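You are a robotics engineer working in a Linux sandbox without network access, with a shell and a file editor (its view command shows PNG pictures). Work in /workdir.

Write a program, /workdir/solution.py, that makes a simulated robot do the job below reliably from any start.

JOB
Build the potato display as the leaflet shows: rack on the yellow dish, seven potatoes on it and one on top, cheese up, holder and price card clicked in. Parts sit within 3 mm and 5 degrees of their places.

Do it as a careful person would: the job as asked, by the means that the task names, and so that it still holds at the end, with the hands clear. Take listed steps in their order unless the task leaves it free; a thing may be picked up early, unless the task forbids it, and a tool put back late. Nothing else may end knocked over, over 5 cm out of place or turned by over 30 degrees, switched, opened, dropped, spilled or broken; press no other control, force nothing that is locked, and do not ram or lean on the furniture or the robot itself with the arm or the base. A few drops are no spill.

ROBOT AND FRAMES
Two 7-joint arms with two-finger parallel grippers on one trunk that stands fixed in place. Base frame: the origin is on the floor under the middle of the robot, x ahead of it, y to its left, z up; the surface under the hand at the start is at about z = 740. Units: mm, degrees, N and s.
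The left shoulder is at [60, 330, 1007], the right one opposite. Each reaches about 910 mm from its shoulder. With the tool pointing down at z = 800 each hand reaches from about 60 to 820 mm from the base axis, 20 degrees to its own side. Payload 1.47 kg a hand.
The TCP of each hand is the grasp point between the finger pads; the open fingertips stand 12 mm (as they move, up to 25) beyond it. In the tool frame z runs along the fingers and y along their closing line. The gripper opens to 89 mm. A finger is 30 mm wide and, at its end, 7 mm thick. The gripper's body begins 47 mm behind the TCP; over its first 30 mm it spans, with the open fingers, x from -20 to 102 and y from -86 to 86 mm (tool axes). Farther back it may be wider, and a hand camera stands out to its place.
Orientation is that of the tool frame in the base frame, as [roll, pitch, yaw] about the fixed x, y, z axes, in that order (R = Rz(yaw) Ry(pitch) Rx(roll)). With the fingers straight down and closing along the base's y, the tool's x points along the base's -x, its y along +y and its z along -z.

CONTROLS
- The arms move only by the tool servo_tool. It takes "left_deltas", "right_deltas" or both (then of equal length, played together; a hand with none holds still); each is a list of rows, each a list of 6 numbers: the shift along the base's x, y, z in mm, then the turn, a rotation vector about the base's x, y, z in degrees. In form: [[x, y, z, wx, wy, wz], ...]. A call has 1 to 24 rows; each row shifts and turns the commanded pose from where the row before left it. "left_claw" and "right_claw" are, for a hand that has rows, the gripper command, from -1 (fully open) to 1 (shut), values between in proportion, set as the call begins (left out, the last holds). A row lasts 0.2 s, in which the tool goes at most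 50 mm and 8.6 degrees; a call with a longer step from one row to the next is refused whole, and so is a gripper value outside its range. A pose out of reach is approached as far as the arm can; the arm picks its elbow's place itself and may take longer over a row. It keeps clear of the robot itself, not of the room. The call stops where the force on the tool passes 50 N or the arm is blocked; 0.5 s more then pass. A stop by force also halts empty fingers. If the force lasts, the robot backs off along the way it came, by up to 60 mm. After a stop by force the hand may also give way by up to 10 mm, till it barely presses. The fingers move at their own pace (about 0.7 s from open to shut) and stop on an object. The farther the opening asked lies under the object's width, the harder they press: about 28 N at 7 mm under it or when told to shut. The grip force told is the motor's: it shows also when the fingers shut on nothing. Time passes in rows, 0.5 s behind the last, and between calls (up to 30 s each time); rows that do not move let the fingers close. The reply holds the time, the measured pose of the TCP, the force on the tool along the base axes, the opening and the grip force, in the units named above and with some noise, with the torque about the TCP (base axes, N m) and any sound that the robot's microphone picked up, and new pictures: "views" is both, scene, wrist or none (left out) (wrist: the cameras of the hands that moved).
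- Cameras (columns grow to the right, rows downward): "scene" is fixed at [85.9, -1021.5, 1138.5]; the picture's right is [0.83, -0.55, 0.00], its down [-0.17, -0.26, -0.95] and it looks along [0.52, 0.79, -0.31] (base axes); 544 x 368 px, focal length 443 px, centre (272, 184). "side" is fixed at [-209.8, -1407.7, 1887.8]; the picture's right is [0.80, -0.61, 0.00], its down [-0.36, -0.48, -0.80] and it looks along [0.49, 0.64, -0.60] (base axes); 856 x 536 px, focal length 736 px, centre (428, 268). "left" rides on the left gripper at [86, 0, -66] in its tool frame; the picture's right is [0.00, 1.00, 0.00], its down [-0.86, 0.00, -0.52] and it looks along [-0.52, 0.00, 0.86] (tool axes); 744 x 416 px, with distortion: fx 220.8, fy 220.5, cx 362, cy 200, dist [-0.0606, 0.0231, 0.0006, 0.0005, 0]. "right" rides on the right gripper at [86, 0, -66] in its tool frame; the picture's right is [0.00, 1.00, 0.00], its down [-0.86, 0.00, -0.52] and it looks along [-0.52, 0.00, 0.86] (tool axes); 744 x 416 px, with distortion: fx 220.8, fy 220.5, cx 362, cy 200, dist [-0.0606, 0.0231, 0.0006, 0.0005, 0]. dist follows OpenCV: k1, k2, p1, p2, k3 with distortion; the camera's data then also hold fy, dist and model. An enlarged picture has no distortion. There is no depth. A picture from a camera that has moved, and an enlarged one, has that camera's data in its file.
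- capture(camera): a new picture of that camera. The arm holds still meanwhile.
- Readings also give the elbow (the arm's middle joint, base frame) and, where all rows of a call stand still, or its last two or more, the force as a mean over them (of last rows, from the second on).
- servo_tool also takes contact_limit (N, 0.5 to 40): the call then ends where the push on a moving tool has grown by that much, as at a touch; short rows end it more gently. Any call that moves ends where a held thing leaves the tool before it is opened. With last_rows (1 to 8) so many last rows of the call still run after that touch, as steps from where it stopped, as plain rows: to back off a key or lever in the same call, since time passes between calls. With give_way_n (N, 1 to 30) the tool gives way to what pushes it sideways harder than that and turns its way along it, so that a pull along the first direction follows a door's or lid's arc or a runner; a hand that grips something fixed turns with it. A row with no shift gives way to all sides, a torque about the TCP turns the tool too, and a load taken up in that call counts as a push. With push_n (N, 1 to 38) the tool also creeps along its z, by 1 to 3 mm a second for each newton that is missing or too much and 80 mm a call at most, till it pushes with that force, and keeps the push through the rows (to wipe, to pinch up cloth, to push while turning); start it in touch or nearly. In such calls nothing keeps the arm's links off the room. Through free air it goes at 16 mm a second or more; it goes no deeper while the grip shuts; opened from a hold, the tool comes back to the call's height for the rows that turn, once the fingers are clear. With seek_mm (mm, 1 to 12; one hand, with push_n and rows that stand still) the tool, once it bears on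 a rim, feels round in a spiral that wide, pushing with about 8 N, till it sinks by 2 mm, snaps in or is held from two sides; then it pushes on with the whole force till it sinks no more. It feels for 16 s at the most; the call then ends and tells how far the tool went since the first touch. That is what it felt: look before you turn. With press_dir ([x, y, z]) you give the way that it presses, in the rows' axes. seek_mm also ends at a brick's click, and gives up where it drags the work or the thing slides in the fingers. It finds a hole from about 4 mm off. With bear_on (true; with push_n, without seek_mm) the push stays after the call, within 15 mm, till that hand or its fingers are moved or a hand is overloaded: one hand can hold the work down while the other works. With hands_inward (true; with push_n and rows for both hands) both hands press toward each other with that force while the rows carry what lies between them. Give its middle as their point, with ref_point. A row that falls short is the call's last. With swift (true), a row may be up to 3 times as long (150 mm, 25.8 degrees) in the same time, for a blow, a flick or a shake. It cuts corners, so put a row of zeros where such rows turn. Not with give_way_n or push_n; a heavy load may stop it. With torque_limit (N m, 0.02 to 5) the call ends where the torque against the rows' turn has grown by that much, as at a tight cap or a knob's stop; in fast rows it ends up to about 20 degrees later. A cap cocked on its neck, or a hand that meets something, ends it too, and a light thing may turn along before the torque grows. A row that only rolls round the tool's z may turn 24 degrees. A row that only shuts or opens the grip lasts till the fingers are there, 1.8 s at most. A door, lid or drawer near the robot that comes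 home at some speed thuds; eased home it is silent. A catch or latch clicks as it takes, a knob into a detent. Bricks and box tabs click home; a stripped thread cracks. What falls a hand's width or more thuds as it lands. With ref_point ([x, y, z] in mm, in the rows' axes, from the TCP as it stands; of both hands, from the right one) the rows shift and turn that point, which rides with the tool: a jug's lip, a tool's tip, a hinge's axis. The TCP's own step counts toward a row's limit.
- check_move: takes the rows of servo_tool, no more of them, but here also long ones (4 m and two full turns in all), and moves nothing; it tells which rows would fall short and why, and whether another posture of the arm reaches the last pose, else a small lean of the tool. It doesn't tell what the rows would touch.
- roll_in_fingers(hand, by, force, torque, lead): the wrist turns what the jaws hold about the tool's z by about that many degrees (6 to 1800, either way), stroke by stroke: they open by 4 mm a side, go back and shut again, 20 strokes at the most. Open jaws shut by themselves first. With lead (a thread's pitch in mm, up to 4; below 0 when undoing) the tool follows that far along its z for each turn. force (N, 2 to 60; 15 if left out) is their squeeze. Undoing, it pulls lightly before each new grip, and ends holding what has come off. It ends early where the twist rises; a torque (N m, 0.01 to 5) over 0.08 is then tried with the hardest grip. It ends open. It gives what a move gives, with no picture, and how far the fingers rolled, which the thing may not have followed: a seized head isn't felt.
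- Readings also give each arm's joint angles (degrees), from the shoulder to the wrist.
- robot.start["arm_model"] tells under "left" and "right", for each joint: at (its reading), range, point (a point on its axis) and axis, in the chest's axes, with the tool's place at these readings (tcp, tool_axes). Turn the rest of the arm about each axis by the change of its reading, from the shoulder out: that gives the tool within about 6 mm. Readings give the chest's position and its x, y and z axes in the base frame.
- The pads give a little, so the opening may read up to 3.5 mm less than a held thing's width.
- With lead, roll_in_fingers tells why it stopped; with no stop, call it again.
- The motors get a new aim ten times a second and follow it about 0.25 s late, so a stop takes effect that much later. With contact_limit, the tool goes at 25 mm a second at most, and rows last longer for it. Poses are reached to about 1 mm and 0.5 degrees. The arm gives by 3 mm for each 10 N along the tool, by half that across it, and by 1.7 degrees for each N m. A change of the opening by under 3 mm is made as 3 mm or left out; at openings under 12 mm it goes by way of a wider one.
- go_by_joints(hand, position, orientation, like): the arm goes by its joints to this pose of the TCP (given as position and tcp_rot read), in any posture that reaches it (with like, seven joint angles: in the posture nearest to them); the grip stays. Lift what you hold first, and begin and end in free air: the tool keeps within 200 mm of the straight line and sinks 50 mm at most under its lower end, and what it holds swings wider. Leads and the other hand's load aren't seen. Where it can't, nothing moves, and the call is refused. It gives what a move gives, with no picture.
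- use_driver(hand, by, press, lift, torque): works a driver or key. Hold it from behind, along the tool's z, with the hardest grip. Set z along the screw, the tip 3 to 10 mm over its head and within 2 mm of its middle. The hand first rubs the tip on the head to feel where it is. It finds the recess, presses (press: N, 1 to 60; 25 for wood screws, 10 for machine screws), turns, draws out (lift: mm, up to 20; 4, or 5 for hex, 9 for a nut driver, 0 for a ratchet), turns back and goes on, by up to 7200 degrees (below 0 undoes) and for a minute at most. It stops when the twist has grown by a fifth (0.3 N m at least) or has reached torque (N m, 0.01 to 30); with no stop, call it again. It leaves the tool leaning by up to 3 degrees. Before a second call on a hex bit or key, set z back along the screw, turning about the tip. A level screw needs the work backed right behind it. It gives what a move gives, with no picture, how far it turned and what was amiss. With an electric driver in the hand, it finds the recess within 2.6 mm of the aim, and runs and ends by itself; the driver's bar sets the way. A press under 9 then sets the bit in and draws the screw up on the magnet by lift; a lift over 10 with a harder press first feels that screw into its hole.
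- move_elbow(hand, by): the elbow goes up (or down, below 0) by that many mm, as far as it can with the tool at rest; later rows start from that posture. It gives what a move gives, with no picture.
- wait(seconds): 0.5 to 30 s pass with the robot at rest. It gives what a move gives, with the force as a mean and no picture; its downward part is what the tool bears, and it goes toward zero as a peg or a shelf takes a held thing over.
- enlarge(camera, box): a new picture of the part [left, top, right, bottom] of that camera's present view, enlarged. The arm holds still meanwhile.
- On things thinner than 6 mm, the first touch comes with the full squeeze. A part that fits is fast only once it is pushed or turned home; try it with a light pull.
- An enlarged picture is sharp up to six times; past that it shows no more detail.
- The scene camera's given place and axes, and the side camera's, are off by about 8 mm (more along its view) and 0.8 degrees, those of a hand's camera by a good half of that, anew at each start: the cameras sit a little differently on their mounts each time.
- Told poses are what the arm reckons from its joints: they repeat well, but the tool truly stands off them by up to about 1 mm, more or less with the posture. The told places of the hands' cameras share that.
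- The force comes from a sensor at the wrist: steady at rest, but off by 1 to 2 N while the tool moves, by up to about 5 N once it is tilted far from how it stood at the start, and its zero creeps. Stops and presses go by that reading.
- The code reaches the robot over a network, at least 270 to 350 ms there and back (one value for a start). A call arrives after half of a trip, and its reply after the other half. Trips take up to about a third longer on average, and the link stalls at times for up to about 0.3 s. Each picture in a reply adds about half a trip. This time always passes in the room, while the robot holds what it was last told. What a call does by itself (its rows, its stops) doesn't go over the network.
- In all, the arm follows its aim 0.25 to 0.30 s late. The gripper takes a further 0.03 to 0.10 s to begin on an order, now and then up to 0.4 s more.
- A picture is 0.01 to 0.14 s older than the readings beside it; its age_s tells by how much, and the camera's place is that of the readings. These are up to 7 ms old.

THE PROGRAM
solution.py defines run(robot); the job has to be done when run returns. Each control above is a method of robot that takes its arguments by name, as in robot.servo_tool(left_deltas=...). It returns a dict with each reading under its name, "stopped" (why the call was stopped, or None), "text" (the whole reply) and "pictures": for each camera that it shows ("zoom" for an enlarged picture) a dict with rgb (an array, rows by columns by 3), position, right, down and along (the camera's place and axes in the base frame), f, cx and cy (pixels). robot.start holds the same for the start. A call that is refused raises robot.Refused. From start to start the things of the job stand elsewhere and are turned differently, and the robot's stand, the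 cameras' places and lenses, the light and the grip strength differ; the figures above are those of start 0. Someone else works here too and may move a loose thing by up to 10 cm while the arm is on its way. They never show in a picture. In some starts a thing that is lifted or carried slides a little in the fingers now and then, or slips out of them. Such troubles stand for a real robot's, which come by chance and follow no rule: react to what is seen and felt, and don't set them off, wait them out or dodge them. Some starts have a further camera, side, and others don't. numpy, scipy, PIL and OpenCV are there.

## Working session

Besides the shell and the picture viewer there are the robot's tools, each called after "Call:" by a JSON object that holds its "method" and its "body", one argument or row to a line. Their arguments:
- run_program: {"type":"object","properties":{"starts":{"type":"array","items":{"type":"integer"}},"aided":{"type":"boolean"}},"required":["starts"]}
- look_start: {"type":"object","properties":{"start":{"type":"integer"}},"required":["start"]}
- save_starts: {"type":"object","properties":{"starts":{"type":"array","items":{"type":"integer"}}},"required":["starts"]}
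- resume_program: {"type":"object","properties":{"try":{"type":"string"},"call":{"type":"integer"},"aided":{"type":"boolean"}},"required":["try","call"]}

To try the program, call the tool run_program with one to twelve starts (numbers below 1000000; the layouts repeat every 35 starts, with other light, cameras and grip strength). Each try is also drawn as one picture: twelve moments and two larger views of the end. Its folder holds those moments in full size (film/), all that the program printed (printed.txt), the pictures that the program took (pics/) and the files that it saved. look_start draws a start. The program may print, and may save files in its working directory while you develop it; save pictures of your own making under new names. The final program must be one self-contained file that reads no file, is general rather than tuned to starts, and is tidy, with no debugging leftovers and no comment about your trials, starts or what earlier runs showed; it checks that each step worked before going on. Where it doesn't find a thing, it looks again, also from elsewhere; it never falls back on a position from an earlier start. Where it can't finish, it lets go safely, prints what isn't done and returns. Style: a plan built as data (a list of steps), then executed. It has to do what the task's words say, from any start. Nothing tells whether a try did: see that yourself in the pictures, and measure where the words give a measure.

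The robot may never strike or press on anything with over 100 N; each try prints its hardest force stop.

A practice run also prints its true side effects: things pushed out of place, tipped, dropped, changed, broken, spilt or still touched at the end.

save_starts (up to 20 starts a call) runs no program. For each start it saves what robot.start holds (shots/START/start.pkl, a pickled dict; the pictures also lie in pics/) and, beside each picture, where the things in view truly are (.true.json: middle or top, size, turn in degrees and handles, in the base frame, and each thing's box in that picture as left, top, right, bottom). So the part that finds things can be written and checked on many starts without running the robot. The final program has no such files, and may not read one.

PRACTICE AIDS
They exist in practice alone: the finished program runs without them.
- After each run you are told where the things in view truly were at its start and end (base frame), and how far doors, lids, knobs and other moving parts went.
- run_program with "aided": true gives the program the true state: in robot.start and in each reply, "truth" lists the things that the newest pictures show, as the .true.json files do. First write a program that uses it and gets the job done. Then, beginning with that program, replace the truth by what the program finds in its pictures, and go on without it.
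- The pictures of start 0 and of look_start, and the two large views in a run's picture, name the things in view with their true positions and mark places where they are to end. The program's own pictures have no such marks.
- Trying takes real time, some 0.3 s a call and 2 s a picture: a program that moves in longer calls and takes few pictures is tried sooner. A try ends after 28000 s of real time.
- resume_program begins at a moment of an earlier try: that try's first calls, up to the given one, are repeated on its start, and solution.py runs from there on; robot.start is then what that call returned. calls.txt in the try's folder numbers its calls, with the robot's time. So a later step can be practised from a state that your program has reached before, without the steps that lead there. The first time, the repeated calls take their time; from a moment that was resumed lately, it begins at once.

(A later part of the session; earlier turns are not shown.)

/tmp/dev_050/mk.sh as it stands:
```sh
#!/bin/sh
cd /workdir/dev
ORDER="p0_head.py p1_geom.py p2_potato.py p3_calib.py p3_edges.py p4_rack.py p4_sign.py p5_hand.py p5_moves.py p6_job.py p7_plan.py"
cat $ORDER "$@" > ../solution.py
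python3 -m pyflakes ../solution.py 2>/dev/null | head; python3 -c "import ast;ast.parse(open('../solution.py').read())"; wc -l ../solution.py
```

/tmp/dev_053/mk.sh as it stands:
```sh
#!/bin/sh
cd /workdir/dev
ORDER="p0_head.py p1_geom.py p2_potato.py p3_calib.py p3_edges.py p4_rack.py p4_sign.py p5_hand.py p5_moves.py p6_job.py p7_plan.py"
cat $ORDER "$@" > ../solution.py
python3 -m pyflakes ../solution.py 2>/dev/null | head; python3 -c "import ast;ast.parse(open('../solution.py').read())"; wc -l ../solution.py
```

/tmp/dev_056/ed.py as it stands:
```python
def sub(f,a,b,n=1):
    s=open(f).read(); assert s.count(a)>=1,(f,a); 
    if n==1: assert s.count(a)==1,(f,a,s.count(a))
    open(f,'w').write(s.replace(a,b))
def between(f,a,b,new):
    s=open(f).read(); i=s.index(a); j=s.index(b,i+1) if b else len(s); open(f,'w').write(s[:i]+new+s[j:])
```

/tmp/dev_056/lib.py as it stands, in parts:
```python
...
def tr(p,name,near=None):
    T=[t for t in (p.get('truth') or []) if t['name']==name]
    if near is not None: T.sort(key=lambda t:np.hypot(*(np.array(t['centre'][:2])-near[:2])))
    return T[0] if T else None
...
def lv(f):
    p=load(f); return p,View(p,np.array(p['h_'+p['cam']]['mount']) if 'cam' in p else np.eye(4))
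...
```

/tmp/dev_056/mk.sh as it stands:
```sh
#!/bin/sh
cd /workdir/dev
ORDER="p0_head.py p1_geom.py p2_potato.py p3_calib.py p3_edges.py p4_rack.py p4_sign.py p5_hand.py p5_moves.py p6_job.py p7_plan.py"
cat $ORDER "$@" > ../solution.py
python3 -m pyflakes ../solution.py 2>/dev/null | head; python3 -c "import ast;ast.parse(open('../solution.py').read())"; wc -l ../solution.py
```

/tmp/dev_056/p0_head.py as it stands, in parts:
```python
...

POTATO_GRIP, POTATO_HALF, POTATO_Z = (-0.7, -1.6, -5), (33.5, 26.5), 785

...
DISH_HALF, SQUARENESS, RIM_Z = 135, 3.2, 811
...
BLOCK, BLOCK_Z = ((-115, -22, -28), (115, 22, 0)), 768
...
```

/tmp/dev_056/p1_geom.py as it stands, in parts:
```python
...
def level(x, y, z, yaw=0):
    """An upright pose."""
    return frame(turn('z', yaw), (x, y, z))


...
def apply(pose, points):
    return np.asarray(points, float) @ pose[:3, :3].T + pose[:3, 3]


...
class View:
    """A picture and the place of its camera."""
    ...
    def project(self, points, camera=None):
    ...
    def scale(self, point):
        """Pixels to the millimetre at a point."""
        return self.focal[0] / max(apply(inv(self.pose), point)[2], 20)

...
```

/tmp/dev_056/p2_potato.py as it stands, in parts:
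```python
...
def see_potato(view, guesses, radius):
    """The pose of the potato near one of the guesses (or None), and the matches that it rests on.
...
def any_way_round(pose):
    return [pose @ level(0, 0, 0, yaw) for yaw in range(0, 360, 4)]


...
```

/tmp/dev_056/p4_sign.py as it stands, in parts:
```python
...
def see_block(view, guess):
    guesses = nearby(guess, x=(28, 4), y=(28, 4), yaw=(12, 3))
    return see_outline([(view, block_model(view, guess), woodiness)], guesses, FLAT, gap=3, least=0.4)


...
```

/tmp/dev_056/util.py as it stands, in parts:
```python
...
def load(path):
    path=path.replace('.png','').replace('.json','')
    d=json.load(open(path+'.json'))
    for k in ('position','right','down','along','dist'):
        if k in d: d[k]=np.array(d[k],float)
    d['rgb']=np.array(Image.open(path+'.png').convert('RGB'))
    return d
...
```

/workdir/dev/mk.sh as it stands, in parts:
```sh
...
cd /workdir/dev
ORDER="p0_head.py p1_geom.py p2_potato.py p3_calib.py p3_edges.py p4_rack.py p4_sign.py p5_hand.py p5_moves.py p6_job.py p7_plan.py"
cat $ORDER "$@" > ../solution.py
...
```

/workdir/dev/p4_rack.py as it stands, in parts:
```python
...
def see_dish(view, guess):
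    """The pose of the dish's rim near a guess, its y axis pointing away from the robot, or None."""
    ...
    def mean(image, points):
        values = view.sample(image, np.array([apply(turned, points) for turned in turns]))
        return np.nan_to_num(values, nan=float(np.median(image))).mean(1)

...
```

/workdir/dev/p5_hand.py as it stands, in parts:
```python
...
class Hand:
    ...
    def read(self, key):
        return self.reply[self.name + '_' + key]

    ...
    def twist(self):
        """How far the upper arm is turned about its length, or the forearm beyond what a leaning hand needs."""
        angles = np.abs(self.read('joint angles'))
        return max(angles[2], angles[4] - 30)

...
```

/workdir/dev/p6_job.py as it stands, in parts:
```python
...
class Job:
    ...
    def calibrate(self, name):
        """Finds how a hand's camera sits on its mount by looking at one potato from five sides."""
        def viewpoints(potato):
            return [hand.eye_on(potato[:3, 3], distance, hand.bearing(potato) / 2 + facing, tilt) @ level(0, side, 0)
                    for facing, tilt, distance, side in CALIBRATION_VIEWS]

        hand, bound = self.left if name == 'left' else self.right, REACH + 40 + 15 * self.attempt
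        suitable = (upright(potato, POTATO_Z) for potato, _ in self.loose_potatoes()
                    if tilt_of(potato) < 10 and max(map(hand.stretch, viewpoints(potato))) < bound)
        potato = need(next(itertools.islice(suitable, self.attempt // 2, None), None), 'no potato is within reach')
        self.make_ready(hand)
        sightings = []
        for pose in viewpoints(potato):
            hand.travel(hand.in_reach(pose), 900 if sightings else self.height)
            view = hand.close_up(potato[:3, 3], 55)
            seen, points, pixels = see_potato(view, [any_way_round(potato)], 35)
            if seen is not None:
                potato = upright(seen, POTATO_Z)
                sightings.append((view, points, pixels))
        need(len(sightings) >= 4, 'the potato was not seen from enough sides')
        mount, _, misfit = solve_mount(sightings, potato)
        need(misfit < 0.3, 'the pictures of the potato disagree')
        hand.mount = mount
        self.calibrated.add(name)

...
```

```bash
cd /workdir/dev; cat p3_calib.py; cat > /tmp/m1.py <<'E'
import re,glob,numpy as np
np.set_printoptions(suppress=True,linewidth=170,precision=2)
A=[];N=[]
for log in sorted(glob.glob('../runs/0[45]*/log.txt')):
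    L=[l for l in open(log) if l.strip().startswith('mount')]
    if len(L)<2: continue
    r=[[float(x) for x in re.findall(r'-?\d+\.?\d*',l)] for l in L[-2:]]
    A.append(r); N.append(log.split('/')[2])
A=np.array(A); print(A.shape)
for h in (0,1):
    print('mount sd',A[:,h,:6].std(0),'mean',A[:,h,:6].mean(0)); print(' z',np.percentile(A[:,h,8],[0,5,25,50,75,95,100]),'misfit',np.percentile(A[:,h,11],[50,95,100]))
    print(' corr z vs mount',[round(np.corrcoef(A[:,h,8],A[:,h,k])[0,1],2) for k in range(6)])
i=np.argsort(-np.abs(A[:,1,8]-np.median(A[:,1,8])))[:8]
for k in i: print(N[k],A[k,1],A[k,0,6:9])
E
./py /tmp/m1.py
```

```text
def solve_mount(sightings, potato):
    """The camera's offset on its mount and the potato's pose that agree with all sightings, and the misfit left."""
    def misfit(change):
        mount, pose = twist(change[:6]), potato @ twist(change[6:])
        errors = [(view.project(apply(pose, points), view.told @ mount) - seen) / view.scale(potato[:3, 3])
                  for view, points, seen in sightings]
        return np.r_[np.concatenate(errors).ravel(), change[:3] * 0.05, change[3:6] * 0.5]

    fit = least_squares(misfit, np.zeros(12))
    return twist(fit.x[:6]), potato @ twist(fit.x[6:]), np.sqrt(np.mean(fit.fun ** 2))
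(74, 2, 12)
mount sd [3.17 2.71 4.74 0.27 0.29 0.28] mean [-0.1  -0.26 -0.31 -0.08 -0.02  0.05]
 z [783.   783.2  783.7  784.1  784.4  784.93 785.7 ] misfit [0.06 0.11 0.16]
 corr z vs mount [np.float64(-0.08), np.float64(-0.04), np.float64(0.16), np.float64(0.06), np.float64(0.05), np.float64(0.14)]
mount sd [2.61 2.89 6.04 0.3  0.29 0.28] mean [ 0.3   0.27 -0.07 -0.04 -0.03 -0.03]
 z [782.3  783.57 784.2  784.7  785.08 785.53 787.4 ] misfit [0.07 0.13 0.19]
 corr z vs mount [np.float64(0.18), np.float64(0.05), np.float64(-0.07), np.float64(0.16), np.float64(-0.17), np.float64(-0.06)]
057_start250 [  5.     0.4  -12.3    0.4   -0.5   -0.2  448.3   86.4  787.4  177.4    0.3    0.07] [446.5  85.2 784.5]
057_start254 [   1.     -0.3     5.7     0.3    -0.1     0.1   521.6   111.4   782.3  -172.9     0.2     0.16] [522.2 110.8 784.8]
053_start94 [  1.4    4.6   -5.1    0.1    0.7    0.1  532.5  110.7  783.3  176.9    0.2    0.06] [533.4 112.7 784.2]
043_start181 [  -0.1   -6.3   -1.    -0.3    0.2   -0.3  526.5   78.   783.4 -174.5    0.1    0.1] [524.5  77.9 783.9]
046_start210 [  -2.5     0.7    -0.1    -0.2    -0.2    -0.2   474.2    58.7   783.5  -179.      0.3     0.11] [476.5  58.7 784.1]
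046_start217 [  -1.4    -2.9     2.5    -0.5    -0.2     0.2   516.7    91.9   783.6  -175.7     0.2     0.11] [518.9  92.  784.2]
049_start222 [  -0.6    -2.3     0.3     0.1    -0.3     0.6   519.3    56.2   785.8  -175.9     0.1     0.06] [518.   56.1 783.9]
044_start185 [  0.9    0.9    2.4   -0.1    0.2   -0.1  467.    79.7  785.8  176.7    0.1    0.05] [468.3  80.  784.1]
```

```bash
cd /workdir/dev; ls ../runs/057_start250 | head -45 | tr '\n' ' '; cat > /tmp/c1.py <<'E'
from lib import *
import re, pickle
def solve(sightings,potato,w):
    def misfit(change):
        mount, pose = twist(change[:6]), potato @ twist(change[6:])
        errors = [(view.project(apply(pose, points), view.told @ mount) - seen) / view.scale(potato[:3, 3]) for view, points, seen in sightings]
        return np.r_[np.concatenate(errors).ravel(), change[:3] * 0.05, change[3:6] * 0.5, change[8]*w]
    fit = least_squares(misfit, np.zeros(12))
    return twist(fit.x[:6]), potato @ twist(fit.x[6:]), np.sqrt(np.mean(fit.fun ** 2))
out={}
for run in sorted(glob.glob('../runs/04[3469]_*')+glob.glob('../runs/05[357]_*')):
    L=[l for l in open(run+'/log.txt') if l.strip().startswith('mount')]
    if len(L)<2: continue
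    r=[float(x) for x in re.findall(r'-?\d+\.?\d*',L[-1])]
    fs=sorted(glob.glob(run+'/*calibrate_rz.json'))[-5:]
    pot=level(r[6],r[7],784.5,r[9]); S=[]
    for f in fs:
        p,v=lv(f); seen,pts,px=see_potato(v,[any_way_round(pot)],35)
        if seen is not None: S.append((v,pts,px))
    if len(S)<4: continue
    res=[solve(S,pot,w) for w in (0,3,10)]
    row=[]
    for M,P,mis in res:
        e=[P[2,3],mis]
        f=sorted(glob.glob(run+'/*finddish_rz.json'))[1]; p=load(f); v=View(p,M); t=tr(p,'square yellow dish')
        D=see_dish(v,level(*t['centre'][:2],RIM_Z,t['yaw']))
        e+=[np.nan]*3 if D is None else list(D[:3,3]-[*t['centre'][:2],RIM_Z])
        f=sorted(glob.glob(run+'/*findblock_rz.json'))[-1]; p=load(f); v=View(p,M)
        t=[t for t in p['truth'] if 'block' in t['name'] or 'stand' in t['name']]
        B=t and see_block(v,level(*t[0]['centre'][:2],BLOCK_Z,t[0]['yaw']))
        e+=[np.nan]*2 if B is None or not len(B) else list(B[:2,3]-t[0]['centre'][:2])
        row.append(e)
    out[run[8:]]=row
A=np.array(list(out.values())); print(A.shape)
for k in range(3): print('mean',np.nanmean(A[:,k],0),'sd',np.nanstd(A[:,k],0),'maxdev',np.nanmax(np.abs(A[:,k]-np.nanmean(A[:,k],0)),0))
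for n in ('057_start250','057_start254'): print(n); print(np.array(out[n]))
print(np.sort(A[:,2,1])[-6:])
E
./py /tmp/c1.py
```

```text
001_lookfortray_lw.json 001_lookfortray_lw.png 002_calibrate_lw.json 002_calibrate_lw.png 003_calibrate_lz.json 003_calibrate_lz.png 004_calibrate_lz.json 004_calibrate_lz.png 005_calibrate_lz.json 005_calibrate_lz.png 006_calibrate_lz.json 006_calibrate_lz.png 007_calibrate_lz.json 007_calibrate_lz.png 008_calibrate_lz.json 008_calibrate_lz.png 009_calibrate_lw.json 009_calibrate_lw.png 010_calibrate_lz.json 010_calibrate_lz.png 011_calibrate_rz.json 011_calibrate_rz.png 012_calibrate_rz.json 012_calibrate_rz.png 013_calibrate_rz.json 013_calibrate_rz.png 014_calibrate_rz.json 014_calibrate_rz.png 015_calibrate_rz.json 015_calibrate_rz.png 016_finddish_rw.json 016_finddish_rw.png 017_finddish_rz.json 017_finddish_rz.png 018_finddish_rz.json 018_finddish_rz.png 019_findlooserack_rw.json 019_findlooserack_rw.png 020_findlooserack_rz.json 020_findlooserack_rz.png 021_setrack_rw.json 021_setrack_rw.png 022_findlooserack_rw.json 022_findlooserack_rw.png 023_findlooserack_rz.json Traceback (most recent call last):
  File "/tmp/c1.py", line 28, in <module>
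    f=sorted(glob.glob(run+'/*findblock_rz.json'))[-1]; p=load(f); v=View(p,M)
      ~~~~~~~~~~~~~~~~~~~~~~~~~~~~~~~~~~~~~~~~~~~~^^^^
IndexError: list index out of range
```

```bash
cd /workdir/dev; python3 - <<'E'
s=open('/tmp/c1.py').read()
s=s.replace("""        f=sorted(glob.glob(run+'/*findblock_rz.json'))[-1]; p=load(f); v=View(p,M)""","""        fb=sorted(glob.glob(run+'/*findblock_rz.json'))
        if not fb: row.append(e+[np.nan]*2); continue
        p=load(fb[0]); v=View(p,M)""")
open('/tmp/c1.py','w').write(s)
E
./py /tmp/c1.py
```

```text
Traceback (most recent call last):
  File "/tmp/c1.py", line 25, in <module>
    f=sorted(glob.glob(run+'/*finddish_rz.json'))[1]; p=load(f); v=View(p,M); t=tr(p,'square yellow dish')
      ~~~~~~~~~~~~~~~~~~~~~~~~~~~~~~~~~~~~~~~~~~~^^^
IndexError: list index out of range
```

```bash
cd /workdir/dev; sed -i "s#finddish_rz.json'))\[1\]#finddish_rz.json'))[:2][-1]#; s#    if len(L)<2: continue#    if len(L)<2 or not glob.glob(run+'/*finddish_rz.json'): continue#" /tmp/c1.py; ./py /tmp/c1.py
```

```text
(73, 3, 7)
mean [784.62   0.08  -0.08   0.04  -0.03   0.79   0.33] sd [0.72 0.03 0.67 0.86 0.79 0.81 0.9 ] maxdev [2.82 0.13 1.73 2.64 3.19 2.84 2.51]
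mean [784.52   0.09  -0.12   0.04  -0.13   0.74   0.3 ] sd [0.13 0.03 0.64 0.86 0.33 0.71 1.01] maxdev [0.46 0.13 1.85 2.64 0.82 1.82 3.59]
mean [784.5    0.09  -0.13   0.04  -0.15   0.73   0.28] sd [0.01 0.04 0.64 0.86 0.31 0.71 1.01] maxdev [0.05 0.14 1.88 2.64 0.9  1.82 3.56]
057_start250
[[787.44   0.07   0.81   2.29   3.16   3.63   0.44]
 [784.98   0.2   -0.13   2.28   0.6    1.33   3.48]
 [784.55   0.21  -0.3    2.27   0.15   1.26   3.29]]
057_start254
[[782.3    0.16  -0.16  -0.15  -2.01    nan    nan]
 [784.08   0.21   0.53  -0.15  -0.19    nan    nan]
 [784.45   0.22   0.68  -0.15   0.19    nan    nan]]
[0.14 0.15 0.16 0.21 0.21 0.22]
```

```bash
cd /workdir/dev; cat > p3_calib.py <<'E'


def solve_mount(sightings, potato):
    """The camera's offset on its mount that agrees with all sightings of a potato, and the misfit left.

    The pictures tell the potato's height least well, so the given one is kept unless they speak against it.
    """
    def misfit(change, stiffness):
        mount, pose = twist(change[:6]), potato @ twist(change[6:])
        errors = [(view.project(apply(pose, points), view.told @ mount) - seen) / view.scale(potato[:3, 3])
                  for view, points, seen in sightings]
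        return np.r_[np.concatenate(errors).ravel(), change[:3] * 0.05, change[3:6] * 0.5, change[8] * stiffness]

    free, kept = (least_squares(misfit, np.zeros(12), args=(stiffness,)) for stiffness in (0, 3))
    return twist((kept if abs(free.x[8]) < 3.5 else free).x[:6]), np.sqrt(np.mean(free.fun ** 2))
E
python3 - <<'E'
from ed import sub
sub('p6_job.py','mount, _, misfit = solve_mount','mount, misfit = solve_mount')
sub('p0_head.py','(33.5, 26.5), 785','(33.5, 26.5), 784.5')
E
grep -n "solve_mount\|mount" dbg.py; grep -n "POTATO_Z" p[0-9]*.py
```

```text
45:                    d['h_' + n] = dict(tcp=h.read('position'), rot=h.read('tcp_rot'), width=h.read('width'), mount=h.mount.tolist(), load=None if h.load is None else h.load.tolist())
126:_sm = solve_mount
127:def solve_mount(*a):
128:    r = _sm(*a); log('    mount', six(r[0]), show(r[1]), '%.2f' % r[2]); return r
p0_head.py:33:POTATO_GRIP, POTATO_HALF, POTATO_Z = (-0.7, -1.6, -5), (33.5, 26.5), 784.5
p6_job.py:176:        return [blob for blob in spot_potatoes(hand.picture(), POTATO_Z)
p6_job.py:229:        suitable = (upright(potato, POTATO_Z) for potato, _ in self.loose_potatoes()
p6_job.py:239:                potato = upright(seen, POTATO_Z)
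```

```bash
cd /workdir/dev; sed -i "s/log('    mount', six(r\[0\]), show(r\[1\]), '%.2f' % r\[2\])/log('    mount', six(r[0]), '%.2f' % r[1])/" dbg.py; sed -n 126,128p dbg.py; grep -n "DROPS" dbg.py | head -3; ./mk.sh && python3 /tmp/lint.py; awk 'length>124' p[0-9]*.py; ./mk.sh dbg.py; cp -r /workdir/dev /tmp/dev_058; df -h /workdir | tail -1
```

```text
_sm = solve_mount
def solve_mount(*a):
    r = _sm(*a); log('    mount', six(r[0]), '%.2f' % r[1]); return r
149:DROPS = []      # (name, condition(hand, pose), extra twist): practice drops, in order
155:    if DROPS and self.load is not None and getattr(self, 'what', None) == DROPS[0][0]:
157:            if DROPS[0][1](self, p @ self.load):
2172 ../solution.py
once: ['run']
long >130: 0  >120: 17 124
no docstring: ['__init__', 'project', '__init__', '__init__', 'card_sits']
2401 ../solution.py
/dev/vda        252G   18G   64G  22% /
```

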